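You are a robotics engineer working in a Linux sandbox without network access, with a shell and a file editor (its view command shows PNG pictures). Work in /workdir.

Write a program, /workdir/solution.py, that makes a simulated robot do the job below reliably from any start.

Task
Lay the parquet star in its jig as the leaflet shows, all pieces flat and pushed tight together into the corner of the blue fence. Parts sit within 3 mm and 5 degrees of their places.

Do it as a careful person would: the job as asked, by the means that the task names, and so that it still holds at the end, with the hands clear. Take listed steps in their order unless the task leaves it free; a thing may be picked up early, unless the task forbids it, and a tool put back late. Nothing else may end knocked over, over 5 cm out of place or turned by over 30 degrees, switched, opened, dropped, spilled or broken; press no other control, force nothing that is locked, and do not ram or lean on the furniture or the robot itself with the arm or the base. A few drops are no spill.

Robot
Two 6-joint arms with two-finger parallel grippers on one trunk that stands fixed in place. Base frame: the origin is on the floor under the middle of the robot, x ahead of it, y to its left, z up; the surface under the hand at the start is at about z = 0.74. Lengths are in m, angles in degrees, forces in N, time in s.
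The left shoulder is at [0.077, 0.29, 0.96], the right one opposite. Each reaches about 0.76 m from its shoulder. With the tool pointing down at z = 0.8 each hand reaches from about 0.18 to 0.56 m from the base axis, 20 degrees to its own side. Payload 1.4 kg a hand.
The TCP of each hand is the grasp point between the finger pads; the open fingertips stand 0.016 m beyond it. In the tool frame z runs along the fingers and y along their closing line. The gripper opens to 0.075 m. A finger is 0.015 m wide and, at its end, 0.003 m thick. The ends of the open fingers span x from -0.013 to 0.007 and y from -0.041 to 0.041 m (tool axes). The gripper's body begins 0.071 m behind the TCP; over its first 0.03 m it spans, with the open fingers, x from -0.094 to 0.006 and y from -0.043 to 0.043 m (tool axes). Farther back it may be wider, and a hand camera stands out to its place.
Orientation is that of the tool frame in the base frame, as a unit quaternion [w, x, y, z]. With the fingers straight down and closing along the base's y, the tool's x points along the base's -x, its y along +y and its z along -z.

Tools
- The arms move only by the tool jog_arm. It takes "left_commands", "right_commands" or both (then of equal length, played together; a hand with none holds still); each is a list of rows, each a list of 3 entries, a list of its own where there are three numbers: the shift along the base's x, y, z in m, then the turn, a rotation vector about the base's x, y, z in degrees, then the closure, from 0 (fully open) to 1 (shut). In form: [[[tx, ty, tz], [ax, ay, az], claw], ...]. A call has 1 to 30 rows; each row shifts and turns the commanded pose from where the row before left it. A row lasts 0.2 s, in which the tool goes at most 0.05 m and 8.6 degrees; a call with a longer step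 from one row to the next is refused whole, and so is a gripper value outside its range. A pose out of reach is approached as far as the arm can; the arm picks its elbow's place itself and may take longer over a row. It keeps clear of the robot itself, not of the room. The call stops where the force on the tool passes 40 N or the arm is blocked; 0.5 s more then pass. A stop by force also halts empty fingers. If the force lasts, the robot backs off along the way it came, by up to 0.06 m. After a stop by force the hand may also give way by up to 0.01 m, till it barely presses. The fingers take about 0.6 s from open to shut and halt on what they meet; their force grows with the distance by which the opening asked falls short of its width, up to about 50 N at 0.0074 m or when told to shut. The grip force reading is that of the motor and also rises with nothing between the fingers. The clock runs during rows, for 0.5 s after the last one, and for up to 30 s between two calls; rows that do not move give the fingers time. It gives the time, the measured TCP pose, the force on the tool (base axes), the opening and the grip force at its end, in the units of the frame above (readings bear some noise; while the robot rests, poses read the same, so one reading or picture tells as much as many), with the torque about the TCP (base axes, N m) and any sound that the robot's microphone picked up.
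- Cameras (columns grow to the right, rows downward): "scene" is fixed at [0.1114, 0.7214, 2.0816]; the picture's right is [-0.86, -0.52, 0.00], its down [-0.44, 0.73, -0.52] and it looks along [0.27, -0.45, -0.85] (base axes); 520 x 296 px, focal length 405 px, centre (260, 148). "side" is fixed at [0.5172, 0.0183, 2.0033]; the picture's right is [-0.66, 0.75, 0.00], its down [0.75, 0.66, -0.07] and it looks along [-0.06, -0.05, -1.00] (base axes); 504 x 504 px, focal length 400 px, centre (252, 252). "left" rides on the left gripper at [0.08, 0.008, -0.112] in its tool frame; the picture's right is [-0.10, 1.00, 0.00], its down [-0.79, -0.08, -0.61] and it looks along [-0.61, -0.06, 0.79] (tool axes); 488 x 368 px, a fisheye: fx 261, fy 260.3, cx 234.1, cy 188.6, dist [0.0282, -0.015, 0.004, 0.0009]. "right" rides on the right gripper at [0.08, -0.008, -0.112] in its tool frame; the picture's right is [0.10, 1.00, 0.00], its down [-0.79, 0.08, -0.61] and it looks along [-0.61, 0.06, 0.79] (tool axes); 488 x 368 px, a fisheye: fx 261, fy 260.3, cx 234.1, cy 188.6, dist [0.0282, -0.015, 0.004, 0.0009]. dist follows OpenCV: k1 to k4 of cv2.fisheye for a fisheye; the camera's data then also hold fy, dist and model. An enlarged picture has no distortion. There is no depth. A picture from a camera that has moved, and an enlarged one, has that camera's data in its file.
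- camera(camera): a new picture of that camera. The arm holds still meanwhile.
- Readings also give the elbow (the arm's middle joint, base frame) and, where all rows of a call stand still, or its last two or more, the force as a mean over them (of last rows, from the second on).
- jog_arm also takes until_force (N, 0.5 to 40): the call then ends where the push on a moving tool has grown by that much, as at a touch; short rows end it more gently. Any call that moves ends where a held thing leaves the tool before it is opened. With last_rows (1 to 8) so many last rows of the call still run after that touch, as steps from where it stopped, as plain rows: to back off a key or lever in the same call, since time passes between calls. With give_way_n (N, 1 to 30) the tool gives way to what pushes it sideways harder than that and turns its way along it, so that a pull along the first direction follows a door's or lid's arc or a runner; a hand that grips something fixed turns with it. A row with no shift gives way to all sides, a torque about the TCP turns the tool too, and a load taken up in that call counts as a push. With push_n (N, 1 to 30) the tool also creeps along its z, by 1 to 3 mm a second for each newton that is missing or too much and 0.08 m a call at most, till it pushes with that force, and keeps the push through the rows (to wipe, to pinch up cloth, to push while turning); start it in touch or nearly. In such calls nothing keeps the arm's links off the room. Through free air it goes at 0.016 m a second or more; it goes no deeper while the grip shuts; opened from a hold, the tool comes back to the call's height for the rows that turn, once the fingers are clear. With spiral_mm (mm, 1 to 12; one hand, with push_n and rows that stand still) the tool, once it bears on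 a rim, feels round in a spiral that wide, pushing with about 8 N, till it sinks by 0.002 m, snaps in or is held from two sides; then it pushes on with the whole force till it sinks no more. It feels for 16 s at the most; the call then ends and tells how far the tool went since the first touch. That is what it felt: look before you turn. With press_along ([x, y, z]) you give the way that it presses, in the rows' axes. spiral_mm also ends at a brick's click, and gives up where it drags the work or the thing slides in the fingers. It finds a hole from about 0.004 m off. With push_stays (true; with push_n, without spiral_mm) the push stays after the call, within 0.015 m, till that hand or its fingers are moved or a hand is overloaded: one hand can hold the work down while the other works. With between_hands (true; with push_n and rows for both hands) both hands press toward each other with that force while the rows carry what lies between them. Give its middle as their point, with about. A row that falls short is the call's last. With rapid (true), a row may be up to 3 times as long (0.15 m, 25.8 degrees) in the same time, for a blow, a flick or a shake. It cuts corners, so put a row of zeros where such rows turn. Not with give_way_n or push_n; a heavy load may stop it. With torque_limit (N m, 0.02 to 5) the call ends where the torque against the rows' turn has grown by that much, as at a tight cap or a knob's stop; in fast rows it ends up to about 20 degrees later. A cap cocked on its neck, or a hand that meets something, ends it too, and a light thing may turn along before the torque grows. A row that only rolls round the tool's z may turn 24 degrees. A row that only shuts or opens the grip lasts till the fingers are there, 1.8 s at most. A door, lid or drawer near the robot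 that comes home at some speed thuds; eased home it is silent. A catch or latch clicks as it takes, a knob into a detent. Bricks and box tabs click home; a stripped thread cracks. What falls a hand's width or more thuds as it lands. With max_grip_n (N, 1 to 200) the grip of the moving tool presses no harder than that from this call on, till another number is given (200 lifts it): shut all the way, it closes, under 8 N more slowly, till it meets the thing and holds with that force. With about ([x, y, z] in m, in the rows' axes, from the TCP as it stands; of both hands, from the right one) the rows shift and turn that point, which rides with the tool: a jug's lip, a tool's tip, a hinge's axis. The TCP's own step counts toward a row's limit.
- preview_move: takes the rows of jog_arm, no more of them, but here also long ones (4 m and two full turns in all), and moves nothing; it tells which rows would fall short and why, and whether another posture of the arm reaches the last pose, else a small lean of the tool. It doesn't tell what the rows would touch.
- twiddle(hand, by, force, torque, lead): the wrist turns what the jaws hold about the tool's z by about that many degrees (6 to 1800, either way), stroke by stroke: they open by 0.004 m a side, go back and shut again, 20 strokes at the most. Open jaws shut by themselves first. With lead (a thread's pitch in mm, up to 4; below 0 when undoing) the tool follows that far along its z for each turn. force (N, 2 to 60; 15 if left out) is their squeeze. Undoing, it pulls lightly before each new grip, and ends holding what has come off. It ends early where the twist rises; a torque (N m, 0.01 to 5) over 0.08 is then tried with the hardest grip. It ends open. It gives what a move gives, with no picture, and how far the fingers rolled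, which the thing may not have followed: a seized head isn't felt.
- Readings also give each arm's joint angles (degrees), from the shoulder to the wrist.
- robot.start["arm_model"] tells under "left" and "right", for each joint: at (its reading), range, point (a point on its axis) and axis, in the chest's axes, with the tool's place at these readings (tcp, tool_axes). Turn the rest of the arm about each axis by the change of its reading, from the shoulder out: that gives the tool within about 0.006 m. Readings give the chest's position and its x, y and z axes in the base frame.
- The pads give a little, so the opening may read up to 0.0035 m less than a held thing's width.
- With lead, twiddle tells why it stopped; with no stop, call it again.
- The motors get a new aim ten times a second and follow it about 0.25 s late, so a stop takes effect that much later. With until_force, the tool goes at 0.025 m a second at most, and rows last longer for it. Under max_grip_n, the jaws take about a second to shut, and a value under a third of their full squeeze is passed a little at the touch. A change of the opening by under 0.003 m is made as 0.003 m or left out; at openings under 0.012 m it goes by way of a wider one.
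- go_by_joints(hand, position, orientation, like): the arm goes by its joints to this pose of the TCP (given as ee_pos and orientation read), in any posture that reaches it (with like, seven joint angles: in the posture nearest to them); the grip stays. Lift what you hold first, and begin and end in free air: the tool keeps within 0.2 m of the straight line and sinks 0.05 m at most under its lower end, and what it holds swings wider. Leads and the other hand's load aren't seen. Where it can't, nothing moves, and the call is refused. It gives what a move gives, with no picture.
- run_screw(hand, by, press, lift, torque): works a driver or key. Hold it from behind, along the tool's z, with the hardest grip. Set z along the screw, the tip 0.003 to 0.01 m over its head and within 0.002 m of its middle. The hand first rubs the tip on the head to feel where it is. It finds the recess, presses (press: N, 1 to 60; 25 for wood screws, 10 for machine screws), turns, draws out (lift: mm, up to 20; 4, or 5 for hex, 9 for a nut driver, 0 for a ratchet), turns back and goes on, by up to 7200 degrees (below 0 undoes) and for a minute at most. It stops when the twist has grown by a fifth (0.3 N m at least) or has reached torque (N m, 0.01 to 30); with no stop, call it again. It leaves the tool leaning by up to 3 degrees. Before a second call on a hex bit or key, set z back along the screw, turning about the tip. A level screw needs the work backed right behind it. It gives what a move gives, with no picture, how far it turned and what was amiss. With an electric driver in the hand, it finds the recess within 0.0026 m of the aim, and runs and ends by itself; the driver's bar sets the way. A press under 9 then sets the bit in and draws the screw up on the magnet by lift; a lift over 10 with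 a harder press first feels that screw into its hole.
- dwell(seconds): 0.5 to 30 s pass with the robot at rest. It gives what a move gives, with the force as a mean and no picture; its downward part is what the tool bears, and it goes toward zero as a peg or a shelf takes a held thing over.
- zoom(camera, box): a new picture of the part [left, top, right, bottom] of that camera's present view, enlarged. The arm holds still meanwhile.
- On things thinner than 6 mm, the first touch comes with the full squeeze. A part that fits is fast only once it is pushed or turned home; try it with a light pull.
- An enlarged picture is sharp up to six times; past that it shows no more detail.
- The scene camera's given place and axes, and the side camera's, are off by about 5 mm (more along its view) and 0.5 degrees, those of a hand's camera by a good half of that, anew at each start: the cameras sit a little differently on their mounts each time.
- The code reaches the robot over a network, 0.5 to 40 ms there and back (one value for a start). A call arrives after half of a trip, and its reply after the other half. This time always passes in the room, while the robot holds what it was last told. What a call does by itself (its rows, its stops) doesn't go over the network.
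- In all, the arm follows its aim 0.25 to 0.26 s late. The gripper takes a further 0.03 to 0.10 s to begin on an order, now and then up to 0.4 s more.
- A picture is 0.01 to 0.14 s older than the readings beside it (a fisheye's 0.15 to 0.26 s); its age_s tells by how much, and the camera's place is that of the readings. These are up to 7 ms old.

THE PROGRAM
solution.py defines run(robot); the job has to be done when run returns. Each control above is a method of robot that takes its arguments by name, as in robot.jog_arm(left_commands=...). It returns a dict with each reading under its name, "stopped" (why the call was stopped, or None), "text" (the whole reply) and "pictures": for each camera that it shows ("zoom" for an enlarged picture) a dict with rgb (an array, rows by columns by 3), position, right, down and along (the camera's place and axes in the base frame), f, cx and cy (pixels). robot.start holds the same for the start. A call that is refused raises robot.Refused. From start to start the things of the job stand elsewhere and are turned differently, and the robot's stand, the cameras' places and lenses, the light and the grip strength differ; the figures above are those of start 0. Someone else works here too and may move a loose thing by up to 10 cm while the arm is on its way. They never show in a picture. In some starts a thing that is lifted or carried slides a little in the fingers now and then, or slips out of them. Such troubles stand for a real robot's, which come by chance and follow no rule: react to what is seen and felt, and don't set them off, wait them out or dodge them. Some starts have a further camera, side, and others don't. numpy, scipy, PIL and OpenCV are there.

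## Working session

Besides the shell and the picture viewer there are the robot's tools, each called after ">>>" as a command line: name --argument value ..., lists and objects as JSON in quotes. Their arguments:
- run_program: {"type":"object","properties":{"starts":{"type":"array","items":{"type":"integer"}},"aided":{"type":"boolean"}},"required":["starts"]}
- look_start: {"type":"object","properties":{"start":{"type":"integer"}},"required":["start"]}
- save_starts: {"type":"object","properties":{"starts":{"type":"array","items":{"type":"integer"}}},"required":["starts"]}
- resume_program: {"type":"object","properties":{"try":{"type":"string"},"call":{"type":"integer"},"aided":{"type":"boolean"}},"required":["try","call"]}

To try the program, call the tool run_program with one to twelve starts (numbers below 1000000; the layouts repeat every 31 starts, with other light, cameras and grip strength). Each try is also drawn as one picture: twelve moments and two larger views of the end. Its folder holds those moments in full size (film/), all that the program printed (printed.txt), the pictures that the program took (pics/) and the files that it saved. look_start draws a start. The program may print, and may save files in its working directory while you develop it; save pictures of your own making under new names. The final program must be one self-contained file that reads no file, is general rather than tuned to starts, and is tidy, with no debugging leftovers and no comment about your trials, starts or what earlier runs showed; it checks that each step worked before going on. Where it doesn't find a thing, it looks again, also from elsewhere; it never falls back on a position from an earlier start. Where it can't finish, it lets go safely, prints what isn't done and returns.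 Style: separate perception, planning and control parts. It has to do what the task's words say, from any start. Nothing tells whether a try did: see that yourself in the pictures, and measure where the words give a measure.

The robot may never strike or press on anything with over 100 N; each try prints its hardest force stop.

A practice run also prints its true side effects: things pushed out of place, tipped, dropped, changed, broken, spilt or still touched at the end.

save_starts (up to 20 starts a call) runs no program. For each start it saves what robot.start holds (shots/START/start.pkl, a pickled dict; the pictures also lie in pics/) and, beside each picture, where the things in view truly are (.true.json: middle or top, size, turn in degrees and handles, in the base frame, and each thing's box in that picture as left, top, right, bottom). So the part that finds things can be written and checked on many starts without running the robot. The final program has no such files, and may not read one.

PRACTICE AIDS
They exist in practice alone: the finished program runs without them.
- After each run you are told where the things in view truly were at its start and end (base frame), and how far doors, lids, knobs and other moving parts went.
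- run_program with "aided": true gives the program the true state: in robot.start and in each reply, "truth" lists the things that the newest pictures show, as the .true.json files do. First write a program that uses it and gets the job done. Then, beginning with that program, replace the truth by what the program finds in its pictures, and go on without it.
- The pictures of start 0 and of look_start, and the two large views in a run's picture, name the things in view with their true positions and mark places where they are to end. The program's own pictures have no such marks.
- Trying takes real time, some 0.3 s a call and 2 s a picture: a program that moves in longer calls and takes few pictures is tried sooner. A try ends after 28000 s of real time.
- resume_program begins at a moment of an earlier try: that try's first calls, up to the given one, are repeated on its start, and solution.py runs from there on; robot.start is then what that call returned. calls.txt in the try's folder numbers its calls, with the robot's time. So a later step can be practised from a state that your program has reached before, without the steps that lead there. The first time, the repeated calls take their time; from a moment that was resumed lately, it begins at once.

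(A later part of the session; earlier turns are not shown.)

```bash
cd /workdir; cat src/a_geometry.py src/b_robot.py
```

```text
"""Lays the parquet star in its jig.

The hand cameras find the jig and the twenty pieces and calibrate the arms on the way. Each piece
is then carried to just short of its place, in the leaflet's order, and pushed home with the
fingertips. Every step is looked at afterwards and repeated if it did not work.

Parts: geometry, the robot's shape, perception, planning, control, and the job itself.
"""
import itertools
import os
from collections import Counter
from dataclasses import dataclass

os.environ.setdefault("OPENBLAS_NUM_THREADS", "1")

import cv2
import numpy as np
from scipy import sparse

cv2.setNumThreads(1)

# ======================================================================================
# Geometry: frames, polygons, the pieces and the pattern
# ======================================================================================

MM = 1e-3
DEG = np.pi / 180

TABLE = 0.74
BOARD = TABLE + 12 * MM
THICKNESS = 19 * MM
SIDE = 55 * MM
SLANT = SIDE / np.sqrt(2)
BORDER = 28 * MM
FIELD = 2 * SIDE + 2 * SLANT
PANEL = FIELD + 2 * BORDER
PLAY = 0.2 * MM
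BOARD_REACH = 265 * MM
FENCE_WIDTH = 19 * MM
FENCE_HEIGHT = 10 * MM


def turn(axis, angle):
    """Rotation matrices about a coordinate axis, for one angle or an array of them."""
    angle = np.asarray(angle, float)
    i, j = (axis + 1) % 3, (axis + 2) % 3
    out = np.zeros(angle.shape + (3, 3))
    out[..., axis, axis] = 1
    out[..., i, i] = out[..., j, j] = np.cos(angle)
    out[..., j, i] = np.sin(angle)
    out[..., i, j] = -out[..., j, i]
    return out


def frame(position=(0, 0, 0), rotation=np.eye(3)):
    position, rotation = np.asarray(position, float), np.asarray(rotation, float)
    out = np.zeros(np.broadcast_shapes(position.shape[:-1], rotation.shape[:-2]) + (4, 4))
    out[..., :3, :3], out[..., :3, 3], out[..., 3, 3] = rotation, position, 1
    return out


def inverse(frames):
    back = frames[..., :3, :3].swapaxes(-1, -2)
    return frame(-(back @ frames[..., :3, 3:])[..., 0], back)


def apply(frames, points):
    return points @ frames[..., :3, :3].swapaxes(-1, -2) + frames[..., None, :3, 3]


def nudge(twist):
    """The frames that are shifted by the first three numbers and turned a little by the others."""
    return frame(twist[..., :3], turn(0, twist[..., 3]) @ turn(1, twist[..., 4]) @ turn(2, twist[..., 5]))


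def rotation_vector(rotation):
    spin = (rotation - rotation.T)[[2, 0, 1], [1, 2, 0]] / 2
    sine = np.linalg.norm(spin)
    return spin * np.arctan2(sine, (np.trace(rotation) - 1) / 2) / max(sine, 1e-12)


def lying(pose, level):
    """The frame of something that lies at pose (x, y, yaw) on a surface at this level."""
    pose = np.asarray(pose, float)
    out = frame(rotation=turn(2, pose[..., 2]))
    out[..., :2, 3], out[..., 2, 3] = pose[..., :2], level
    return out


def flat_pose(frames):
    yaw = np.arctan2(frames[..., 1, 0], frames[..., 0, 0])
    return np.concatenate([frames[..., :2, 3], yaw[..., None]], -1)


def wrap(angle, period=2 * np.pi):
    return (angle + period / 2) % period - period / 2


def direction(angle):
    return np.stack([np.cos(angle), np.sin(angle)], -1)


def bearing(vector):
    return np.arctan2(vector[..., 1], vector[..., 0])


def length(vector):
    return np.sqrt((vector * vector).sum(-1))


def cross(a, b):
    return a[..., 0] * b[..., 1] - a[..., 1] * b[..., 0]


def rotated(points, angle):
    cos, sin = np.cos(angle), np.sin(angle)
    x, y = points[..., 0], points[..., 1]
    return np.stack([cos * x - sin * y, sin * x + cos * y], -1)


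def placed(points, pose):
    """Plane points of a thing's own frame, seen from the frame in which it lies at pose."""
    pose = np.asarray(pose, float)
    return rotated(points, pose[..., None, 2]) + pose[..., None, :2]


def compose(outer, inner):
    inner = np.asarray(inner, float)
    return np.concatenate([rotated(inner[..., :2], outer[2]) + outer[:2], inner[..., 2:] + outer[2]], -1)


def relative(outer, pose):
    pose = np.asarray(pose, float)
    return np.concatenate([rotated(pose[..., :2] - outer[:2], -outer[2]), pose[..., 2:] - outer[2]], -1)


def box(x0, x1, y0, y1):
    return np.array([(x0, y0), (x1, y0), (x1, y1), (x0, y1)], float)


def normals(polygon):
    """Outward normals of an anticlockwise polygon; side i runs from corner i to the next."""
    sides = np.roll(polygon, -1, -2) - polygon
    return sides[..., ::-1] * (1, -1) / length(sides)[..., None]


def outside(points, polygon):
    """How far points lie outside a convex polygon's farthest side line; negative inside."""
    across = normals(polygon)
    return (points @ across.T - (across * polygon).sum(1)).max(-1)


def gap(a, b):
    """The widest gap between convex polygons along one of their normals; negative on overlap."""
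    def one_way(p, q):
        across = normals(p)
        return ((q @ across.swapaxes(-1, -2)).min(-2) - (across * p).sum(-1)).max(-1)
    return np.maximum(one_way(a, b), one_way(b, a))


def least_gap(polygons, others, far=40 * MM):
    """For each quadrilateral its gap to the nearest of the others, up to `far`."""
    flat = polygons.reshape(-1, 4, 2)
    middles = flat.mean(1)
    sizes = length(flat - middles[:, None]).max(1)
    gaps = np.full(len(flat), far)
    for other in others:
        close = outside(middles, other) < gaps + sizes
        gaps[close] = np.minimum(gaps[close], gap(flat[close], other))
    return gaps.reshape(polygons.shape[:-2])


def inset(polygon, by):
    after = normals(polygon)
    before = np.roll(after, 1, 0)
    return polygon - by * (after + before) / (1 + (after * before).sum(1))[:, None]


def along(path, step):
    """Evenly spread points on a polyline, with their tangents and the lengths of their legs."""
    points, tangents, legs = [], [], []
    for start, end in zip(path, path[1:]):
        leg = length(end - start)
        count = max(int(leg > MM), round(leg / step))
        points += list(start + np.outer((np.arange(count) + 0.5) / count, end - start))
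        tangents += [(end - start) / leg] * count
        legs += [leg] * count
    return np.array(points), np.array(tangents), np.array(legs)


def closed(polygon):
    return np.vstack([polygon, polygon[:1]])


def raised(points, z):
    return np.concatenate([points, np.broadcast_to(z, points.shape[:-1])[..., None]], -1)


def prism_planes(polygon, low, high):
    """The six planes (normal, -offset) that bound a prism over a quadrilateral."""
    across = normals(polygon)
    walls = np.c_[across, np.zeros(4), -(across * polygon).sum(1)]
    return np.vstack([walls, (0, 0, 1, -high), (0, 0, -1, low)])


class Shape:
    """A rigid thing made of prisms. The last ones, all equally high, show its colour on top.

    A colour is (brightness, red against green, yellow against blue) in logarithms, with the
    table as zero.
    """

    def __init__(self, name, prisms, colour, period, step=4 * MM):
        self.name, self.colour, self.period = name, np.array(colour, np.float32), period
        self.outline, _, self.height = prisms[-1]
        self.planes = np.array([prism_planes(*prism) for prism in prisms])
        self.radius = max(length(polygon).max() for polygon, _, _ in prisms)
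        self.area = cross(self.outline, np.roll(self.outline, -1, 0)).sum() / 2
        edges = [along(raised(closed(polygon), z), step) for polygon, *heights in prisms for z in heights]
        self.edge_points, self.edge_tangents, legs = map(np.concatenate, zip(*edges))
        self.edge_weights = (2 + legs / (60 * MM)) * step / legs
        tops = [polygon for polygon, _, high in prisms if high == self.height]
        rims = [along(closed(polygon), 2 * step) for polygon in tops]
        self.rim, tangents, legs = map(np.concatenate, zip(*rims))
        self.rim_bearings, self.rim_weights = bearing(tangents) + np.pi / 2, 1 + 80 * MM / legs
        core = np.vstack([along(closed(inset(polygon, 4 * MM)), 3 * step)[0] for polygon in tops])
        self.core = core[np.min([outside(core, polygon) for polygon in tops], 0) < -3.9 * MM]


def piece_shape(name, corners, colour, period, step=4 * MM):
    return Shape(name, [(inset(np.array(corners), PLAY), 0, THICKNESS)], colour, period, step)


LONG, SHORT = SIDE * direction(np.pi / 8)
RHOMB = [(LONG, 0), (0, SHORT), (-LONG, 0), (0, -SHORT)]
MAPLE = piece_shape("maple diamond", RHOMB, (0.0, 0.25, 0.52), np.pi)
WALNUT = piece_shape("walnut diamond", RHOMB, (-1.03, 0.59, 0.54), np.pi)
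SQUARE = piece_shape("oak square", box(-SIDE / 2, SIDE / 2, -SIDE / 2, SIDE / 2), (-0.36, 0.6, 1.12), np.pi / 2)
APEX = 2 * SLANT / 3 - PLAY
TRIANGLE = piece_shape("cherry triangle", [(-SLANT, -SLANT / 3), (SLANT, -SLANT / 3), (PLAY, APEX), (-PLAY, APEX)],
                       (-0.76, 1.5, 1.09), 2 * np.pi)
STRIP = piece_shape("ash strip", [(-PANEL / 2, -BORDER / 2), (PANEL / 2, -BORDER / 2), (FIELD / 2, BORDER / 2),
                                  (-FIELD / 2, BORDER / 2)], (-0.52, 0.13, 0.13), 2 * np.pi, 6 * MM)
PIECE_SHAPES = (MAPLE, WALNUT, SQUARE, TRIANGLE, STRIP)
PIECES_PER_SHAPE = 4
HALF_TURN = np.array([0, 0, np.pi])

# The jig's frame has its origin in the fence's inner corner; the board lies toward -x and -y.
BOARD_OUTLINE = box(-BOARD_REACH, FENCE_WIDTH, -BOARD_REACH, FENCE_WIDTH)
FENCES = (box(0, FENCE_WIDTH, -BOARD_REACH, FENCE_WIDTH), box(-BOARD_REACH, 0, 0, FENCE_WIDTH))
JIG = Shape("jig", [(BOARD_OUTLINE, 0, BOARD - TABLE)]
            + [(fence, BOARD - TABLE, BOARD - TABLE + FENCE_HEIGHT) for fence in FENCES],
            (-0.75, -0.8, -0.97), 2 * np.pi, 8 * MM)

# The leaflet leans away from the robot; its frame is at the middle of its lower edge.
LEAFLET_WIDTH, LEAFLET_HEIGHT, LEAFLET_SLOPE = 0.42, 0.297, 60 * DEG


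class Slot:
    """A piece's place in the pattern, given by its bearing from the star's middle."""

    def __init__(self, shape, degrees, leeway=0.0):
        angle = degrees * DEG
        distance, yaw = {STRIP: ((FIELD + BORDER) / 2, angle + np.pi / 2),
                         TRIANGLE: (FIELD / 2 - SLANT / 3, angle + np.pi / 2),
                         SQUARE: ((FIELD - SIDE) / np.sqrt(2), 0)}.get(shape, (LONG, angle))
        self.shape, self.leeway = shape, leeway
        self.pose = np.r_[(distance * direction(angle) - PANEL / 2) * (1 - PLAY / BORDER), yaw]


# The leaflet's order. The left triangle is left a little out until the two diamonds after it are
# in, since the second of them slides in between it and the first.
SLOTS = [Slot(STRIP, 0), Slot(STRIP, 90),
         Slot(SQUARE, 45), Slot(TRIANGLE, 0), Slot(TRIANGLE, 90, leeway=12 * MM),
         Slot(MAPLE, 22.5), Slot(WALNUT, 67.5),
         Slot(MAPLE, 112.5), Slot(WALNUT, -22.5),
         Slot(SQUARE, -45), Slot(SQUARE, 135),
         Slot(WALNUT, 157.5), Slot(MAPLE, -67.5),
         Slot(MAPLE, -157.5), Slot(WALNUT, -112.5),
         Slot(SQUARE, -135), Slot(TRIANGLE, -90), Slot(TRIANGLE, 180),
         Slot(STRIP, -90), Slot(STRIP, 180)]
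from a_geometry import *

# ======================================================================================
# The robot's shape: arm kinematics and the gripper
# ======================================================================================

HANDS = {"left": 1, "right": -1}
SHOULDER_OFFSET, UPPER_ARM, FOREARM, WRIST = 0.02, 0.264, 0.2523, 0.0739
ELBOW_STRAIGHT = 13.76 * DEG
WRIST_TO_TCP = np.array([0.044, 0, 0.1663])
JOINT_LOW = np.array([-120, -80, 30, -83, 8, -112]) * DEG
JOINT_HIGH = np.array([120, 110, 168, 83, 172, 112]) * DEG

# The robot keeps two balls (x, y, z, radius) that ride on each hand off its trunk, a box.
HAND_BALLS = np.array([(-41, 0, -72, 151), (125, 0, -118, 67)]) * MM
TRUNK_CORNER = np.array([0.1, 0.387, 0.81])
TIGHTEST_FOLD = 152 * DEG

MAX_OPENING = 75 * MM
TIP = 16 * MM
# A finger's sections from the tip back: z, x of its back, x of its camera side, thickness.
FINGER = np.array([(16, -6.5, 6, 2.3), (-11, -27, 6, 7.1), (-50, -58, 6, 24), (-70, -94, 6, 28)]) * MM
# The lines (x, y beyond the pad, z) along which the hand's camera sees a finger's outline.
FINGER_OUTLINE = [np.array(line) * MM for line in ([(5.5, 2.5, 14), (5.5, 7.1, -11), (5.5, 16, -32)],
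                                                   [(-7.2, 0, 14), (-19.9, 0, -1), (-42.4, 0, -36)],
                                                   [(5.6, 0, 15), (5.6, 2, 15)])]
# Boxes (x0, x1, y0, y1, z0, z1) round the finger rail, the motor and the camera.
GRIPPER_BOXES = np.array([(-94, 8, -52, 52, -88, -53), (-76, -12, -32, 32, -170, -88),
                          (74, 102, -22, 22, -136, -108)]) * MM


def shoulder(hand):
    return np.array([0.06, 0.3 * HANDS[hand], 0.96])


def forward(hand, joints):
    """The tool frames for these joint angles."""
    side = HANDS[hand]
    swing, lift, elbow, bend, sway, roll = np.moveaxis(joints, -1, 0)
    forearm, pitch = lift + elbow - ELBOW_STRAIGHT, lift + elbow + bend
    out = SHOULDER_OFFSET + UPPER_ARM * np.sin(lift) + FOREARM * np.sin(forearm) + WRIST * np.sin(pitch)
    up = UPPER_ARM * np.cos(lift) + FOREARM * np.cos(forearm) + WRIST * np.cos(pitch)
    wrist = shoulder(hand) + np.stack([out * np.cos(swing), -side * out * np.sin(swing), up], -1)
    rotation = turn(2, -side * swing) @ turn(1, pitch) @ turn(0, side * (np.pi / 2 - sway)) @ turn(2, -side * roll)
    return frame(wrist + rotation @ WRIST_TO_TCP, rotation)


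def backward(hand, tools):
    """The joint angles for these tool frames, elbow up. Out of reach, the elbow is straight."""
    side = HANDS[hand]
    wrist = tools[..., :3, 3] - tools[..., :3, :3] @ WRIST_TO_TCP - shoulder(hand)
    azimuth = bearing(wrist)
    local = turn(2, -azimuth) @ tools[..., :3, :3]
    pitch = np.arctan2(local[..., 0, 2], local[..., 2, 2]) % (2 * np.pi)
    local = turn(1, -pitch) @ local
    sway = np.arctan2(-local[..., 1, 2], local[..., 2, 2])
    roll = np.arctan2(-local[..., 0, 1], local[..., 0, 0])
    out = length(wrist[..., :2]) - SHOULDER_OFFSET - WRIST * np.sin(pitch)
    up = wrist[..., 2] - WRIST * np.cos(pitch)
    fold = np.arccos(np.clip((out**2 + up**2 - UPPER_ARM**2 - FOREARM**2) / (2 * UPPER_ARM * FOREARM), -1, 1))
    lift = np.arctan2(out, up) - np.arctan2(FOREARM * np.sin(fold), UPPER_ARM + FOREARM * np.cos(fold))
    elbow = fold + ELBOW_STRAIGHT
    return np.stack([-side * azimuth, lift, elbow, pitch - lift - elbow, np.pi / 2 - side * sway, -side * roll], -1)


def joint_room(joints):
    """The angle left to the nearest joint limit; negative if out of reach."""
    return np.minimum(joints - JOINT_LOW, JOINT_HIGH - joints).min(-1)


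def arm_room(hand, joints):
    """Like joint_room, but the hand also has to stay off the trunk and its own shoulder."""
    balls = abs(apply(forward(hand, joints), HAND_BALLS[:, :3]))
    off_trunk = (length(np.maximum(balls - TRUNK_CORNER, 0)) - HAND_BALLS[:, 3]).min(-1)
    return np.min([joint_room(joints), off_trunk / FOREARM, TIGHTEST_FOLD + joints[..., 1] - joints[..., 2]], 0)


def within_limits(joints):
    """The nearest joint angles in range; an arm that is too straight is drawn in along itself."""
    fold = np.maximum(JOINT_LOW[2] - joints[..., 2:3], 0)
    return np.clip(joints + fold * (0, -0.5, 1, -0.5, 0, 0), JOINT_LOW, JOINT_HIGH)


def posture(tip, heading, tilt=0.0, roll=0.0):
    """The fingertips are at tip and point down but for a tilt toward heading. At no roll the
    camera looks along the heading and the fingers close across it."""
    return np.stack(np.broadcast_arrays(*np.moveaxis(np.asarray(tip, float), -1, 0), heading, tilt, roll), -1)


def tool_frame(postures):
    rotation = turn(2, postures[..., 3]) @ turn(1, np.pi - postures[..., 4]) @ turn(2, postures[..., 5])
    return frame(postures[..., :3] - TIP * rotation[..., 2], rotation)


def upright_posture(tool):
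    """A tool frame's posture, with no roll wherever the fingers close nearly level."""
    pointing = tool[:3, 2]
    heading = bearing(tool[:3, 1]) - np.pi / 2 if abs(tool[2, 1]) < 0.15 else bearing(pointing)
    tilt = np.arctan2(pointing[:2] @ direction(heading), -pointing[2])
    rest = (turn(2, heading) @ turn(1, np.pi - tilt)).T @ tool[:3, :3]
    return posture(fingertips(tool), heading, tilt, bearing(rest[:, 0]))


def fingertips(tools):
    return tools[..., :3, 3] + TIP * tools[..., :3, 2]


def read_tool(reading, hand):
    w, *axis = reading[hand + "_orientation"]
    size = max(np.linalg.norm(axis), 1e-12)
    return frame(reading[hand + "_ee_pos"], cv2.Rodrigues(np.array(axis) / size * 2 * np.arctan2(size, w))[0])


def finger_corners(opening):
    """The corners of the fingers' sections in the tool frame, as (finger, section, corner, xyz)."""
    corners = np.array([[(back, 0, z), (front, 0, z), (front, thick, z), (back, FINGER[0, 3], z)]
                        for z, back, front, thick in FINGER])
    corners = corners + np.multiply.outer(opening, (0, 0.5, 0))[..., None, None, :]
    return np.stack([corners, corners * (1, -1, 1)], -4)


def finger_prints(postures, openings, level):
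    """Quadrilaterals round what the fingers have below a level, and whether they have any."""
    tools = tool_frame(postures)[..., None, None, :, :]
    tips, roots = np.moveaxis(apply(tools, finger_corners(openings)[..., :2, :, :]), -3, 0)
    share = np.clip((level - tips[..., 2:]) / np.maximum(roots[..., 2:] - tips[..., 2:], MM), 0, 1.6)
    points = np.concatenate([tips, tips + share * (roots - tips)], -2)
    ways = direction(postures[..., 3, None, None] + np.array([45, 135, 225, 315]) * DEG)
    extent = ways @ points[..., :2].swapaxes(-1, -2) - (points[..., None, :, 2] > level + 1e-6)
    corners = np.take_along_axis(points[..., :2], extent.argmax(-1)[..., None], -2)
    return corners + 0.1 * MM * ways, tips[..., 2].min(-1) < level


def box_points(x0, x1, y0, y1, z0, z1):
    sides = [np.linspace(a, b, 2 + int((b - a) / 0.025)) for a, b in ((x0, x1), (y0, y1), (z0, z1))]
    return np.array([p for p in itertools.product(*sides) if p[0] == x1 or p[1] in (y0, y1) or p[2] == z1])


BODY_POINTS = np.vstack([box_points(*part) for part in GRIPPER_BOXES])
HULL_POINTS = np.vstack([list(itertools.product(*part.reshape(3, 2))) for part in GRIPPER_BOXES]
                        + [finger_corners(MAX_OPENING)[:, 0].reshape(-1, 3)])


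def gripper_planes(opening, margin=2 * MM):
    """Six planes round each part of the gripper that hides things from its camera."""
    parts = [prism_planes(box(-0.1, 0.012, -0.075, 0.075), -0.2, -0.062)]
    for side, (near, far) in itertools.product((1, -1), zip(FINGER[:2], FINGER[[1, 3]])):
        slope = (far - near) / (far[0] - near[0])
        back, outer = near[1] - slope[1] * near[0], near[3] - slope[3] * near[0]
        parts.append([(0, 0, 1, -near[0]), (0, 0, -1, far[0]), (1, 0, 0, -near[2]), (0, -side, 0, opening / 2),
                      (-1, 0, slope[1], back), (0, side, -slope[3], -outer - opening / 2)])
    return np.array(parts, float) - (0, 0, 0, margin)
```

```bash
cd /workdir; cat src/c_vision.py
```

```text
from b_robot import *

# ======================================================================================
# Perception: pictures, finding shapes in them, fitting their edges
# ======================================================================================

FAINT_EDGE = 0.08
PLAN_PIXEL = 2 * MM
SHADE = 0.35


def hidden(points, eye, planes):
    """Which points lie behind one of the convex solids given by planes (solid, plane, 4)."""
    if not len(planes):
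        return np.zeros(len(points), bool)
    at_point = planes[..., :3] @ points.T + planes[..., 3:] + 0.3 * MM
    change = (planes[..., :3] @ eye + planes[..., 3] + 0.3 * MM)[..., None] - at_point
    crossing = -at_point / np.where(change == 0, 1e-12, change)
    enters = np.where(change < 0, crossing, 0).max(1)
    leaves = np.where(change < 0, 1, crossing).min(1)
    return (np.maximum(enters, 0) < np.minimum(leaves, 1)).any(0)


def likeness(colours, shape, shade=0.0):
    """How much colours look like a shape's wood or paint, from 0 to 1. Light and sheen change
    brightness and saturation more than hue."""
    saturation = length(shape.colour[1:])
    red, yellow = shape.colour[1:] / saturation
    spreads = np.array([[0.4], [0.11 + 0.2 * saturation], [0.13 + 0.05 * saturation]])
    measure = np.float32([(1, 0, 0), (0, red, yellow), (0, -yellow, red)] / spreads)
    off = colours - shape.colour
    off[..., 0] -= np.clip(off[..., 0], -shade, 0)
    return 1 / (1 + ((off @ measure.T) ** 2).sum(-1) ** 2 / 4)


class View:
    """A picture with its lens. `camera` is where it was taken from, as far as that is known."""

    def __init__(self, picture):
        left, _, right = np.linalg.svd(np.stack([picture["right"], picture["down"], picture["along"]], 1))
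        self.reported = self.camera = frame(picture["position"], left @ right)
        self.focal = np.array([picture["f"], picture.get("fy", picture["f"])])
        self.centre = np.array([picture["cx"], picture["cy"]]) - 0.5
        self.fisheye = picture["dist"] if picture.get("model") == "fisheye" else None
        self.size = np.array(picture["rgb"].shape[1::-1])
        red, green, blue = cv2.split(np.log(picture["rgb"].astype(np.float32) + 12))
        colours = np.dstack([(red + green + blue) / 3, 2.5 * (red - green), red + green - 2 * blue])
        self.colours = cv2.GaussianBlur(colours, (0, 0), 0.7)
        self.blockers = np.zeros((0, 6, 4))

    def pixels(self, local):
        """Pixel positions of points given in the camera's frame."""
        if self.fisheye is None:
            return local[..., :2] / np.maximum(local[..., 2:], 1e-4) * self.focal + self.centre
        off_axis = length(local[..., :2]) + 1e-12
        angle = np.arctan2(off_axis, local[..., 2])
        radius = angle * np.polyval([*self.fisheye[::-1], 1], np.minimum(angle, 1.5) ** 2)
        return local[..., :2] * (radius / off_axis)[..., None] * self.focal + self.centre

    def local(self, points):
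        return apply(inverse(self.camera), points)

    def sample(self, pixels):
        grid = pixels.astype(np.float32).reshape(len(pixels), -1, 2)
        values = cv2.remap(self.colours, grid, None, cv2.INTER_LINEAR, borderMode=cv2.BORDER_REPLICATE)
        return values.reshape(pixels.shape[:-1] + (3,))

    def shows(self, local, solids=()):
        """Which points of the camera's frame are in the picture and not behind a solid."""
        pixels = self.pixels(local)
        seen = ((pixels > 4) & (pixels < self.size - 5)).all(-1) & (local[:, 2] > 0.45 * length(local))
        seen[seen] = ~hidden(local[seen], np.zeros(3), np.concatenate([self.blockers, *solids]))
        return seen

    def nearest_edges(self, pixels, across, reach):
        """For each pixel the offset of the likeliest edge along `across`, and that edge's strength."""
        offsets = np.arange(-reach - 1.5, reach + 1.6, 0.5)
        sideways = across[:, None, None, ::-1] * (1, -1) * np.array([-1.5, 0, 1.5])[:, None]
        profile = self.sample(pixels[:, None, None] + offsets[:, None, None] * across[:, None, None] + sideways).mean(2)
        step, offsets = length(profile[:, 4:] - profile[:, :-4]), offsets[3:-3]
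        before, here, after = step[:, :-2], step[:, 1:-1], step[:, 2:]
        merit = ((here >= before) & (here > after)) * np.sqrt(here) * np.exp(-(offsets / reach) ** 2)
        best = np.arange(len(step)), merit.argmax(1)
        shift = (before - after)[best] / np.minimum((before - 2 * here + after)[best], -1e-6) / 4
        return offsets[best[1]] + np.clip(shift, -0.5, 0.5), here[best] * (merit[best] > 0)


class PlanView:
    """A rectangle of a view as seen from above at one height, in which flat tops are searched."""

    def __init__(self, view, low, high, height):
        self.origin, self.height, self.eye = np.asarray(low, float), height, view.camera[:3, 3]
        axes = [np.arange(a, b, PLAN_PIXEL) for a, b in zip(low, high)]
        self.grid = np.stack(np.meshgrid(*axes, indexing="ij"), -1)
        local = view.local(raised(self.grid, height))
        coarse = local[1::3, 1::3]
        seen = view.shows(coarse.reshape(-1, 3)).reshape(coarse.shape[:2])
        self.seen = cv2.resize(seen.astype(np.float32), local.shape[1::-1]) > 0.8
        self.colours = cv2.GaussianBlur(view.sample(view.pixels(local)), (0, 0), 0.6)
        down, right = np.gradient(self.colours, axis=(0, 1))
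        xx, xy, yy = (down * down).sum(2), (down * right).sum(2), (right * right).sum(2)
        grain = np.dstack([xx - yy, 2 * xy]) * (self.seen / (xx + yy + FAINT_EDGE**2))[..., None]
        self.grain = cv2.GaussianBlur(grain, (0, 0), 0.8).reshape(-1, 2)

    def best_poses(self, shape, allowed, yaws, handicap=None):
        """Poses apart from each other, with the origin on an allowed pixel, at which a shape's top
        fits; the best comes first. handicap(poses) is taken off their scores."""
        width = self.seen.shape[1]
        colour = np.where(self.seen, likeness(self.colours, shape), 0.45).ravel()
        places = np.flatnonzero(allowed)[:, None]
        scores = []
        for yaw in yaws:
            rim, core = (np.rint(rotated(points, yaw) / PLAN_PIXEL).astype(int) @ (width, 1)
                         for points in (shape.rim, shape.core))
            wanted = direction(2 * (shape.rim_bearings + yaw)) * shape.rim_weights[:, None] / shape.rim_weights.sum()
            wanted = wanted.astype(np.float32).ravel()
            edges = self.grain.take(places + rim, 0, mode="clip").reshape(len(places), -1) @ wanted
            scores.append(edges + 0.6 * colour.take(places + core, mode="clip").mean(1))
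        scores = np.array(scores)
        poses = np.c_[self.grid.reshape(-1, 2)[places[:, 0]], np.asarray(yaws)[scores.argmax(0)]]
        scores = scores.max(0) - (handicap(poses) if handicap else 0)
        while scores.max() > 0.55:
            pose = poses[scores.argmax()]
            yield pose
            same = outside(poses[:, :2], placed(shape.outline, pose)) < 0
            scores[same & (abs(wrap(poses[:, 2] - pose[2], np.pi)) < 20 * DEG) | (length(poses[:, :2] - pose[:2]) < 8 * MM)] = 0

    def shadow(self, points):
        """Where points at any height show in the plan."""
        return self.eye[:2] + (points[..., :2] - self.eye[:2]) * (self.eye[2] - self.height) / (self.eye[2] - points[..., 2:])

    def read(self, values, points):
        pixels = np.clip(np.rint((points - self.origin) / PLAN_PIXEL).astype(int), 0, np.array(self.seen.shape) - 1)
        return values.reshape(self.seen.size, -1)[pixels @ (self.seen.shape[1], 1)]

    def rate_tilted(self, shape, frames, colour):
        """How well a piece fits at each of these frames, which need not lie flat."""
        points, tangents = shape.edge_points[::2], shape.edge_tangents[::2]
        on_face = abs(points @ shape.planes[0, :, :3].T + shape.planes[0, :, 3]) < 0.01 * MM
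        facing = inverse(frames) @ np.r_[self.eye, 1] @ shape.planes[0].T > 0
        weights = (facing @ on_face.T) * shape.edge_weights[::2]
        here, ahead = (self.shadow(apply(frames, points + step * tangents)) for step in (0, MM))
        edges = -(self.read(self.grain, here) * direction(2 * bearing(ahead - here))).sum(-1)
        inner = self.shadow(apply(frames, raised(shape.core, shape.height / 2)))
        return (edges * weights).sum(1) / weights.sum(1) + 0.6 * self.read(colour, inner).mean((1, 2))

    def likely_places(self, shape, free, most=1500):
        """The free pixels whose surroundings look most like the middle of such a piece."""
        colour = likeness(self.colours, shape) * (self.seen & free)
        inner = cv2.GaussianBlur(colour, (0, 0), 3)
        merit = (inner > 0.45) * (inner - 0.6 * cv2.blur(colour, (27, 27)))
        merit[::2, ::2] = merit[1::2, 1::2] = 0
        return merit > max(0.1, np.partition(merit.ravel(), -most)[-most])


@dataclass
class Edges:
    """Points on the edges of several bodies, each in the frame of the body that owns it."""
    points: np.ndarray
    tangents: np.ndarray
    weights: np.ndarray
    owners: np.ndarray

    @classmethod
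    def visible(cls, view, shapes, frames, solids=()):
        """The edges that a view shows of shapes at these frames of the camera."""
        solids = [*solids, *(shape.planes @ inverse(at) for shape, at in zip(shapes, frames))]
        parts = [(s.edge_points, s.edge_tangents, s.edge_weights, np.full(len(s.edge_points), i))
                 for i, s in enumerate(shapes)]
        edges = cls(*map(np.concatenate, zip(*parts)))
        return edges.select(view.shows(edges.moved(frames)[0], solids))

    def select(self, which):
        return Edges(self.points[which], self.tangents[which], self.weights[which], self.owners[which])

    def moved(self, frames):
        frames = np.asarray(frames)[self.owners]
        rotation = frames[:, :3, :3]
        return (np.einsum("nij,nj->ni", rotation, self.points) + frames[:, :3, 3],
                np.einsum("nij,nj->ni", rotation, self.tangents))

    def drawn(self, view, frames):
        """The points in the camera's frame, their pixels, and the edges' normals in the picture."""
        local, tangents = self.moved(frames)
        pixels = view.pixels(local)
        run = view.pixels(local + 1e-4 * tangents) - pixels
        return local, pixels, run[:, ::-1] * (1, -1) / (length(run)[:, None] + 1e-12)

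    def support(self, view, frames):
        """For each point, how clearly the picture has an edge right there, from 0 to 1."""
        local, pixels, across = self.drawn(view, frames)
        offset, strength = view.nearest_edges(pixels, across, 2)
        slack = 0.9 + 0.4 * MM * view.focal[0] / length(local)
        return strength**2 / (strength**2 + FAINT_EDGE**2) / (1 + (offset / slack) ** 4)

    def rate(self, view, frames):
        """The mean support of one body's edges at each of many frames."""
        count = len(self.points)
        copies = self.select(np.tile(np.arange(count), len(frames)))
        copies.owners = np.repeat(np.arange(len(frames)), count)
        return copies.support(view, frames).reshape(len(frames), count) @ self.weights / self.weights.sum()


def fit_edges(view, edges, model, mean, covariance, reaches, start=None, guide=None):
    """Updates a Gaussian estimate of parameters so that modelled edges meet those of the picture.

    model(parameters) gives the bodies' frames in the camera's frame, also for a stack of
    parameter vectors. Each round looks for edges within its reach in pixels. With `guide`, the edges are drawn to these frames instead.
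    """
    state = (mean if start is None else start).copy()
    prior = np.linalg.inv(covariance)
    for reach in reaches:
        frames = model(state)
        local, pixels, across = edges.drawn(view, frames)
        if guide is None:
            offset, strength = view.nearest_edges(pixels, across, reach)
        else:
            offset, strength = ((edges.drawn(view, guide)[1] - pixels) * across).sum(1), 1.0
        slope = np.stack([((view.pixels(local + 1e-6 * e) - pixels) * across).sum(1) for e in np.eye(3)], 1) / 1e-6
        moves = (model(state + 1e-6 * np.eye(len(state))) - frames) @ inverse(frames) / 1e-6
        twists = moves[:, :, [0, 1, 2, 2, 0, 1], [3, 3, 3, 1, 2, 0]].transpose(1, 2, 0)
        jacobian = np.einsum("ni,nik->nk", np.c_[slope, np.cross(local, slope)], twists[edges.owners])
        noise = np.hypot(0.4, 0.2 * MM * view.focal[0] / length(local)) * max(1, reach / 4)
        trust = edges.weights * strength**2 / (strength**2 + FAINT_EDGE**2) / noise**2
        step = np.zeros(len(state))
        for width in (6, 3, 2, 1.5, 1.5):
            weights = trust / (1 + ((offset - jacobian @ step) / (width * noise)) ** 2) ** 2
            information = prior + jacobian.T @ (jacobian * weights[:, None])
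            step = np.linalg.solve(information, jacobian.T @ (weights * offset) + prior @ (mean - state))
        state += step
    return state, np.linalg.inv(information)


def refine_pose(view, shape, pose, level, solids):
    """Fits a lying shape to the picture's edges near pose."""
    def model(state):
        return (inverse(view.camera) @ lying(state, level))[..., None, :, :]

    edges = Edges.visible(view, [shape], model(pose), solids)
    if len(edges.points) < 12:
        return pose
    return fit_edges(view, edges, model, pose, np.diag([5 * MM, 5 * MM, 6 * DEG]) ** 2, (4, 3))[0]


def refine_frame(view, shape, rough, solids):
    """Fits a piece that may lean or stand to the picture's edges near a rough frame."""
    def model(state):
        return (inverse(view.camera) @ frame(rough[:3, 3]) @ nudge(state) @ frame(rotation=rough[:3, :3]))[..., None, :, :]

    edges = Edges.visible(view, [shape], model(np.zeros(6)), solids)
    if len(edges.points) < 12:
        return rough
    spread = np.array([4 * MM, 4 * MM, 1.5 * MM, 2 * DEG, 2 * DEG, 5 * DEG])
    return view.camera @ model(fit_edges(view, edges, model, np.zeros(6), np.diag(spread**2), (5, 4, 3))[0])[0]


def stances(shape):
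    """The frames in which a piece rests over the origin: flat, and standing on each kind of side."""
    sides = length(np.roll(shape.outline, -1, 0) - shape.outline)
    kinds = np.unique(np.rint(sides / MM), return_index=True)[1]
    return [frame()] + [frame((0, THICKNESS / 2, normal @ corner), turn(0, np.pi / 2) @ turn(2, -np.pi / 2 - bearing(normal)))
                        for normal, corner, side in zip(*(part[kinds] for part in (normals(shape.outline), shape.outline, sides)))
                        if side > 0.9 * SIDE]


def resting_frames(shape, stance, poses, ground):
    """The frames in which a piece comes to rest at these poses; ground(points) gives heights."""
    foot = apply(stance, shape.edge_points)
    foot = foot[foot[:, 2] < MM, :2]
    foot = (foot * (1 - 3 * MM / length(foot))[:, None])[::2]
    leans = np.array([(0, 0)] + [lean * DEG * direction(way * DEG) for lean in (3, 6, 10, 15, 21, 28) for way in range(0, 360, 30)])
    heights = ground(placed(foot, poses)).astype(np.float32)
    lifts = np.array([(heights - np.float32(foot @ np.sin(lean))).max(1) for lean in leans])
    lean = leans[lifts.argmin(0)]
    return frame(raised(poses[:, :2], lifts.min(0)), turn(2, poses[:, 2]) @ turn(1, -lean[:, 0]) @ turn(0, lean[:, 1])) @ stance


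def distinct(poses, rates):
    """The indices of well rated poses that differ from each other, the best first."""
    while rates.max() > 0.55:
        best = rates.argmax()
        yield best
        rates = rates * ((length(poses[:, :2] - poses[best, :2]) > 7 * MM) | (abs(wrap(poses[:, 2] - poses[best, 2])) > 20 * DEG))


def lies_flat(frames):
    return (frames[..., 2, 2] > np.cos(2 * DEG)) & (frames[..., 2, 3] < BOARD + 2 * MM)


def slide_strip(view, pose, level, solids, reach):
    """Shifts a strip along its length to where its ends show best; gives how well they do."""
    edges = Edges.visible(view, [STRIP], [inverse(view.camera) @ lying(pose, level)], solids)
    ends = edges.select(abs(edges.tangents[:, 1]) > 0.5)
    if len(ends.points) < 4:
        return pose, 0.0
    poses = compose(pose, np.outer(np.arange(-reach, reach, 1.5 * MM), (1, 0, 0)))
    rates = ends.rate(view, inverse(view.camera) @ lying(poses, level))
    return poses[rates.argmax()], rates.max()


def fit_piece(view, shape, pose, level, solids):
    """Like refine_pose, but a strip may also lie farther along or the other way round."""
    pose = refine_pose(view, shape, pose, level, solids)
    if shape is not STRIP:
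        return pose
    pose, _ = max((slide_strip(view, pose + flip * HALF_TURN, level, solids, 45 * MM) for flip in (0, 1)), key=lambda fit: fit[1])
    return refine_pose(view, shape, pose, level, solids)


def appraise(view, shape, local, solids, shade=0.0):
    """The share of a shape's top that is in view, and how well the picture bears it out there."""
    core = apply(local, raised(shape.core, shape.height))
    seen = view.shows(core, solids)
    edges = Edges.visible(view, [shape], [local], solids)
    if seen.sum() < 3 or len(edges.points) < 10:
        return 0.0, 0.0
    support = edges.support(view, [local])
    outline = np.average(support, weights=edges.weights)
    return seen.mean(), outline * np.sqrt(likeness(view.sample(view.pixels(core[seen])), shape, shade).mean())
```

```bash
cd /workdir; sed -n 1,300p src/d_world.py
```

```text
from c_vision import *

# ======================================================================================
# Perception: the estimate of where the arms and the things truly are
# ======================================================================================

# Per arm: joint offsets and gains, sag under load, the tool's length, camera mount, shoulder
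# mount, passing joint errors, and the noise of one picture's pose.
OFFSETS, GAINS, SAG, STRETCH, MOUNT, BASE, PASSING, JITTER = (
    slice(a, b) for a, b in itertools.pairwise((0, 6, 12, 15, 16, 22, 28, 34, 40)))
ARM_SPREAD = np.r_[[2 * DEG] * 6, [0.01] * 6, 0.02, 0.02, 0.06, 5 * MM, [3 * MM] * 3, [0.3 * DEG] * 3,
                   [8 * MM] * 3, [0.3 * DEG] * 3, [0.15 * DEG] * 3, [0.3 * DEG] * 3, [0.5 * MM] * 3, [0.1 * DEG] * 3]
USUAL_JOINTS = np.array([0, 20, 90, 60, 90, 0]) * DEG
UNSURE = np.array([10 * MM, 10 * MM, 10 * DEG])
TABLE_AREA = np.array([(0.12, -0.76), (0.92, 0.76)])
CLEAR_SCORE, SURE_SCORE, FAIR_SCORE = 0.8, 0.62, 0.45
LEAST_ELEVATION = 24 * DEG


def joint_errors(joints, parameters):
    """By how much the joints truly stand beyond their readings."""
    _, lift, elbow, bend, _, _ = np.moveaxis(joints, -1, 0)
    levers = np.sin(np.stack([lift, lift + elbow - ELBOW_STRAIGHT, lift + elbow + bend], -1)) * (0.85, 0.5, 0.16)
    errors = parameters[..., OFFSETS] + parameters[..., PASSING] + parameters[..., GAINS] * (joints - USUAL_JOINTS)
    errors[..., 1:4] += parameters[..., SAG] * np.cumsum(levers[..., ::-1], -1)[..., ::-1]
    return errors


def mountings(hand, parameters):
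    """The errors of an arm's frames at its two ends."""
    return (frame(shoulder(hand)) @ nudge(parameters[..., BASE]) @ frame(-shoulder(hand)),
            frame(parameters[..., STRETCH] * (0, 0, 1)))


def true_tool(hand, joints, parameters):
    base, end = mountings(hand, parameters)
    return base @ forward(hand, joints + joint_errors(joints, parameters)) @ end


def camera_on_hand(view, mount, opening):
    """The error of a hand camera's mount and its covariance, from the fingers' outline."""
    lines = [along((line + (0, opening / 2, 0)) * (1, side, 1), 2 * MM) for line in FINGER_OUTLINE for side in (1, -1)]
    points, tangents, legs = map(np.concatenate, zip(*lines))
    edges = Edges(points, tangents, np.where(legs < 3 * MM, 3.0, 0.4), np.zeros(len(legs), int))

    def model(state):
        return inverse(mount @ nudge(state))[..., None, :, :]

    shifts = [np.r_[x, y, 0, 0, 0, 0] * MM for x in range(-8, 9) for y in range(-8, 9)]
    start = max(shifts, key=lambda shift: edges.support(view, model(shift)) @ edges.weights)
    return fit_edges(view, edges, model, np.zeros(6), np.diag(ARM_SPREAD[MOUNT] ** 2), (4, 3, 2), start)


class Thing:
    """The jig or a piece. Its pose is part of the world's state."""

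    def __init__(self, world, shape):
        self.world, self.shape = world, shape
        self.index = len(world.state) + np.arange(3)
        self.level = TABLE
        self.present = True
        self.in_hand = False
        self.score = 0.0
        self.sightings = 0
        self.misses = 0.0
        self.searches = 0
        self.seen_at = -1

    def sighted(self, score):
        self.score, self.seen_at, self.misses, self.searches = score, self.world.pictures, 0.0, 0
        self.sightings += 1

    @property
    def pose(self):
        return self.world.state[self.index]

    @property
    def frame(self):
        return lying(self.pose, self.level)

    @property
    def outline(self):
        return placed(self.shape.outline, self.pose)

    @property
    def top(self):
        return raised(self.outline, self.level + THICKNESS)


@dataclass
class Load:
    """A piece in a hand, with its frame in that of the tool and the posture at which it was taken."""
    piece: Thing
    grasp: np.ndarray
    origin: np.ndarray
    score: float = 0.0

    @property
    def corners(self):
        return apply(self.grasp, raised(self.piece.shape.outline, 0))


class Leaflet:
    """The leaflet behind the jig, which the hands must not touch. It shows as a bright plate."""

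    def __init__(self):
        self.places = np.array(list(itertools.product(np.arange(70, 141, 7) * MM, np.arange(-200, 1, 7) * MM,
                                                      np.arange(-12, 13, 2.4) * DEG)))
        self.evidence = -1e-3 * length(self.places - self.places.mean(0))
        rim, tangents, _ = along(np.array([(-1, 0.4), (-1, 0), (1, 0), (1, 0.4)]) * (LEAFLET_WIDTH / 2, LEAFLET_HEIGHT), 0.022)
        inward = tangents[:, ::-1] * (-5 * MM, 5 * MM)
        across, up = np.vstack([rim + inward, rim - inward]).T
        self.probes = np.c_[up * np.cos(LEAFLET_SLOPE), across, 5 * MM + up * np.sin(LEAFLET_SLOPE)]

    def watch(self, view, jig):
        local = apply(inverse(view.camera) @ lying(compose(jig.pose, self.places), TABLE), self.probes)
        seen = view.shows(local.reshape(-1, 3)).reshape(len(local), 2, -1).all(1)
        inner, outer = view.sample(view.pixels(local))[..., 0].reshape(len(local), 2, -1).swapaxes(0, 1)
        self.evidence += (np.tanh((inner - np.maximum(outer, -0.1)) / 0.25) * seen).sum(1)

    def outline(self, jig):
        pose = compose(jig.pose, self.places[self.evidence.argmax()])
        return placed(box(-10 * MM, 0.2, -LEAFLET_WIDTH / 2 - 4 * MM, LEAFLET_WIDTH / 2 + 4 * MM), pose)

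    def planes(self, jig):
        outline = self.outline(jig)
        face = np.r_[normals(outline)[3] * np.sin(LEAFLET_SLOPE), np.cos(LEAFLET_SLOPE)]
        return np.vstack([prism_planes(outline, 0, TABLE + LEAFLET_HEIGHT), np.r_[face, -face @ raised(outline[0], TABLE + 5 * MM)]])


class World:
    """One Kalman filter over both arms' errors and the poses of all things found so far."""

    def __init__(self, start):
        self.state = np.zeros(2 * len(ARM_SPREAD))
        self.covariance = np.diag(np.tile(ARM_SPREAD, 2) ** 2)
        self.arms = dict(zip(HANDS, np.arange(len(self.state)).reshape(2, -1)))
        self.mounts, self.last_joints, self.white, self.spots = {}, {}, {}, []
        self.jig, self.leaflet, self.pieces, self.pictures = None, Leaflet(), [], 0
        self.rng, self.surprised, self.mishaps = np.random.default_rng(0), False, []
        for hand in HANDS:
            tool = read_tool(start, hand)
            self.mounts[hand] = inverse(tool) @ View(start["pictures"][hand]).reported
            self.last_joints[hand] = backward(hand, tool)

    # ---- the arms

    def tool(self, hand, reading):
        """Where the tool truly is when it reads as this frame."""
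        return true_tool(hand, backward(hand, reading), self.state[self.arms[hand]])

    def joints_for(self, hand, tools):
        """The joint readings at which the tool truly is at these frames."""
        parameters = self.state[self.arms[hand]]
        base, end = mountings(hand, parameters)
        wanted = backward(hand, inverse(base) @ tools @ inverse(end))
        return wanted - joint_errors(wanted - joint_errors(wanted, parameters), parameters)

    def camera(self, hand, joints, parameters):
        return (true_tool(hand, joints, parameters) @ self.mounts[hand]
                @ nudge(parameters[..., MOUNT] + parameters[..., JITTER]))

    def calibrate_mount(self, hand, view, opening):
        self.restart(self.arms[hand][MOUNT], *camera_on_hand(view, self.mounts[hand], opening))

    def restart(self, index, mean, covariance):
        self.state[index] = mean
        self.covariance[index], self.covariance[:, index] = 0, 0
        self.covariance[np.ix_(index, index)] = covariance

    def arm_moved(self, hand, joints):
        """Lets the passing errors of the last picture fade with the way that the arm has gone."""
        index = self.arms[hand][PASSING]
        kept = 0.9 * np.exp(-np.linalg.norm(joints - self.last_joints[hand]) / 0.6)
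        self.state[index] *= kept
        self.covariance[index] *= kept
        self.covariance[:, index] *= kept
        self.covariance[index, index] += (1 - kept**2) * ARM_SPREAD[PASSING] ** 2
        self.restart(self.arms[hand][JITTER], 0, np.diag(ARM_SPREAD[JITTER] ** 2))
        self.last_joints[hand] = joints

    # ---- the things

    @property
    def things(self):
        return [thing for thing in [self.jig, *self.pieces] if thing and thing.present]

    @property
    def work_area(self):
        """A polygon that lies on the table for certain, as it spans what has been seen lying there."""
        return cv2.convexHull(np.float32(self.spots))[:, 0].astype(float)

    def note_area(self):
        self.spots += [corner for piece in self.pieces if piece.present for corner in piece.outline]
        self.spots += list(placed(BOARD_OUTLINE, self.jig.pose))

    def level_at(self, point):
        return BOARD if self.jig and outside(point, placed(BOARD_OUTLINE, self.jig.pose)) < 0 else TABLE

    def prisms(self, but=None):
        """The outlines and heights of all that lies about; a lost piece counts till it has been sought."""
        return ([(placed(BOARD_OUTLINE, self.jig.pose), BOARD)]
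                + [(placed(fence, self.jig.pose), BOARD + FENCE_HEIGHT) for fence in FENCES]
                + [(piece.outline, piece.level + THICKNESS) for piece in self.pieces
                   if piece is not but and (piece.present or (self.is_missing(piece) and not piece.searches))])

    def ground(self, points, but):
        return np.max([np.where(outside(points, outline) < 0, top, TABLE) for outline, top in self.prisms(but)], 0)

    def count(self, shape):
        return sum(piece.shape is shape and (piece.present or piece.in_hand) for piece in self.pieces)

    def is_missing(self, piece):
        """Whether a piece that was known for sure has gone, with no other found in its stead."""
        return not (piece.present or piece.in_hand) and piece.sightings > 1 and self.count(piece.shape) < PIECES_PER_SHAPE

    def can_lie(self, piece):
        """Whether the jig leaves room for a piece where it seems to be."""
        parts = [BOARD_OUTLINE] if piece.level == TABLE else FENCES
        return (self.level_at(piece.pose[:2]) == piece.level
                and least_gap(piece.outline, [placed(part, self.jig.pose) for part in parts]) > -8 * MM)

    def add(self, shape):
        thing = Thing(self, shape)
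        self.state, self.covariance = np.pad(self.state, (0, 3)), np.pad(self.covariance, (0, 3))
        if shape is JIG:
            self.jig = thing
        else:
            self.pieces.append(thing)
        return thing

    def put(self, thing, pose, spread=UNSURE):
        """Notes that a thing now lies about here."""
        self.restart(thing.index, pose, np.diag(spread**2))
        thing.level = TABLE if thing is self.jig else self.level_at(pose[:2])
        thing.present, thing.in_hand = True, False

    def loosen(self, thing, spread):
        self.covariance[thing.index, thing.index] += spread**2

    def find_held(self, view, shape, grasp):
        """Where in the tool's frame a view shows the piece that was gripped at `grasp`, and how well.

        A top that is seen edge-on would borrow the support of other edges, so that counts less.
        """
        def model(state):
            return (inverse(view.mount) @ nudge(state) @ grasp)[..., None, :, :]

        def merit(states):
            frames = model(states)[:, 0]
            eye_heights = inverse(frames)[:, 2, 3] - shape.height
            return edges.rate(view, frames) * np.clip(0.4 + eye_heights / (30 * MM), 0, 1)

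        edges = Edges.visible(view, [shape], model(np.zeros(6)))
        if len(edges.points) < 10:
            return grasp, 0.0
        spread = np.array([5 * MM, 0.7 * MM, 5 * MM, 1 * DEG, 6 * DEG, 1 * DEG])
        tries = np.array([(x, 0, z, 0, swing, 0) for x, z in itertools.product(np.arange(-2, 2.1, 0.4), repeat=2)
                          for swing in (-1, 0, 1)])
        start = spread * tries[np.argmax(merit(spread * tries) - 0.03 * length(tries))]
        state, _ = fit_edges(view, edges, model, np.zeros(6), np.diag(spread**2), (5, 4, 3), start)
        return nudge(state) @ grasp, merit(state[None])[0]

    def solids(self, view, but=None):
        return [thing.shape.planes @ inverse(thing.frame) @ view.camera for thing in self.things if thing is not but]

    def appraise(self, view, thing):
        return appraise(view, thing.shape, inverse(view.camera) @ thing.frame, self.solids(view, but=thing))

    # ---- taking in a picture

    def observe(self, hand, view, reading, opening, load=None):
        """Updates the arm's errors, its load and the things in view from one picture of its camera."""
        joints = backward(hand, reading)
        self.arm_moved(hand, joints)
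        self.pictures += 1
        parameters = self.state[self.arms[hand]]
        view.camera = self.camera(hand, joints, parameters)
        view.mount = self.mounts[hand] @ nudge(parameters[MOUNT])
        view.blockers = gripper_planes(opening) @ view.mount
        if load:
            grasp, load.score = self.find_held(view, load.piece.shape, load.grasp)
            load.grasp = grasp if load.score > FAIR_SCORE else load.grasp
            planes = (load.piece.shape.planes - (0, 0, 0, 3 * MM)) @ inverse(load.grasp) @ view.mount
            view.blockers = np.concatenate([view.blockers, planes])
        self.balance_colours(hand, view)
        if self.jig is None and not self.discover_jig(hand, view):
            return
        self.judge(hand, view, self.register(hand, view, joints))
        self.drop_doubles()
        if not load:
            self.discover_pieces(hand, view)

    def register(self, hand, view, joints):
        """Fits the estimate to a view and gives the share in view and the score of each thing.

        Where the camera's place is vague or the fit poor, it is tried from several guesses.
        """
        mean, covariance, fleeting = self.state, self.covariance, self.arms[hand][np.r_[PASSING, JITTER]]
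        things = self.nearby(view)
```

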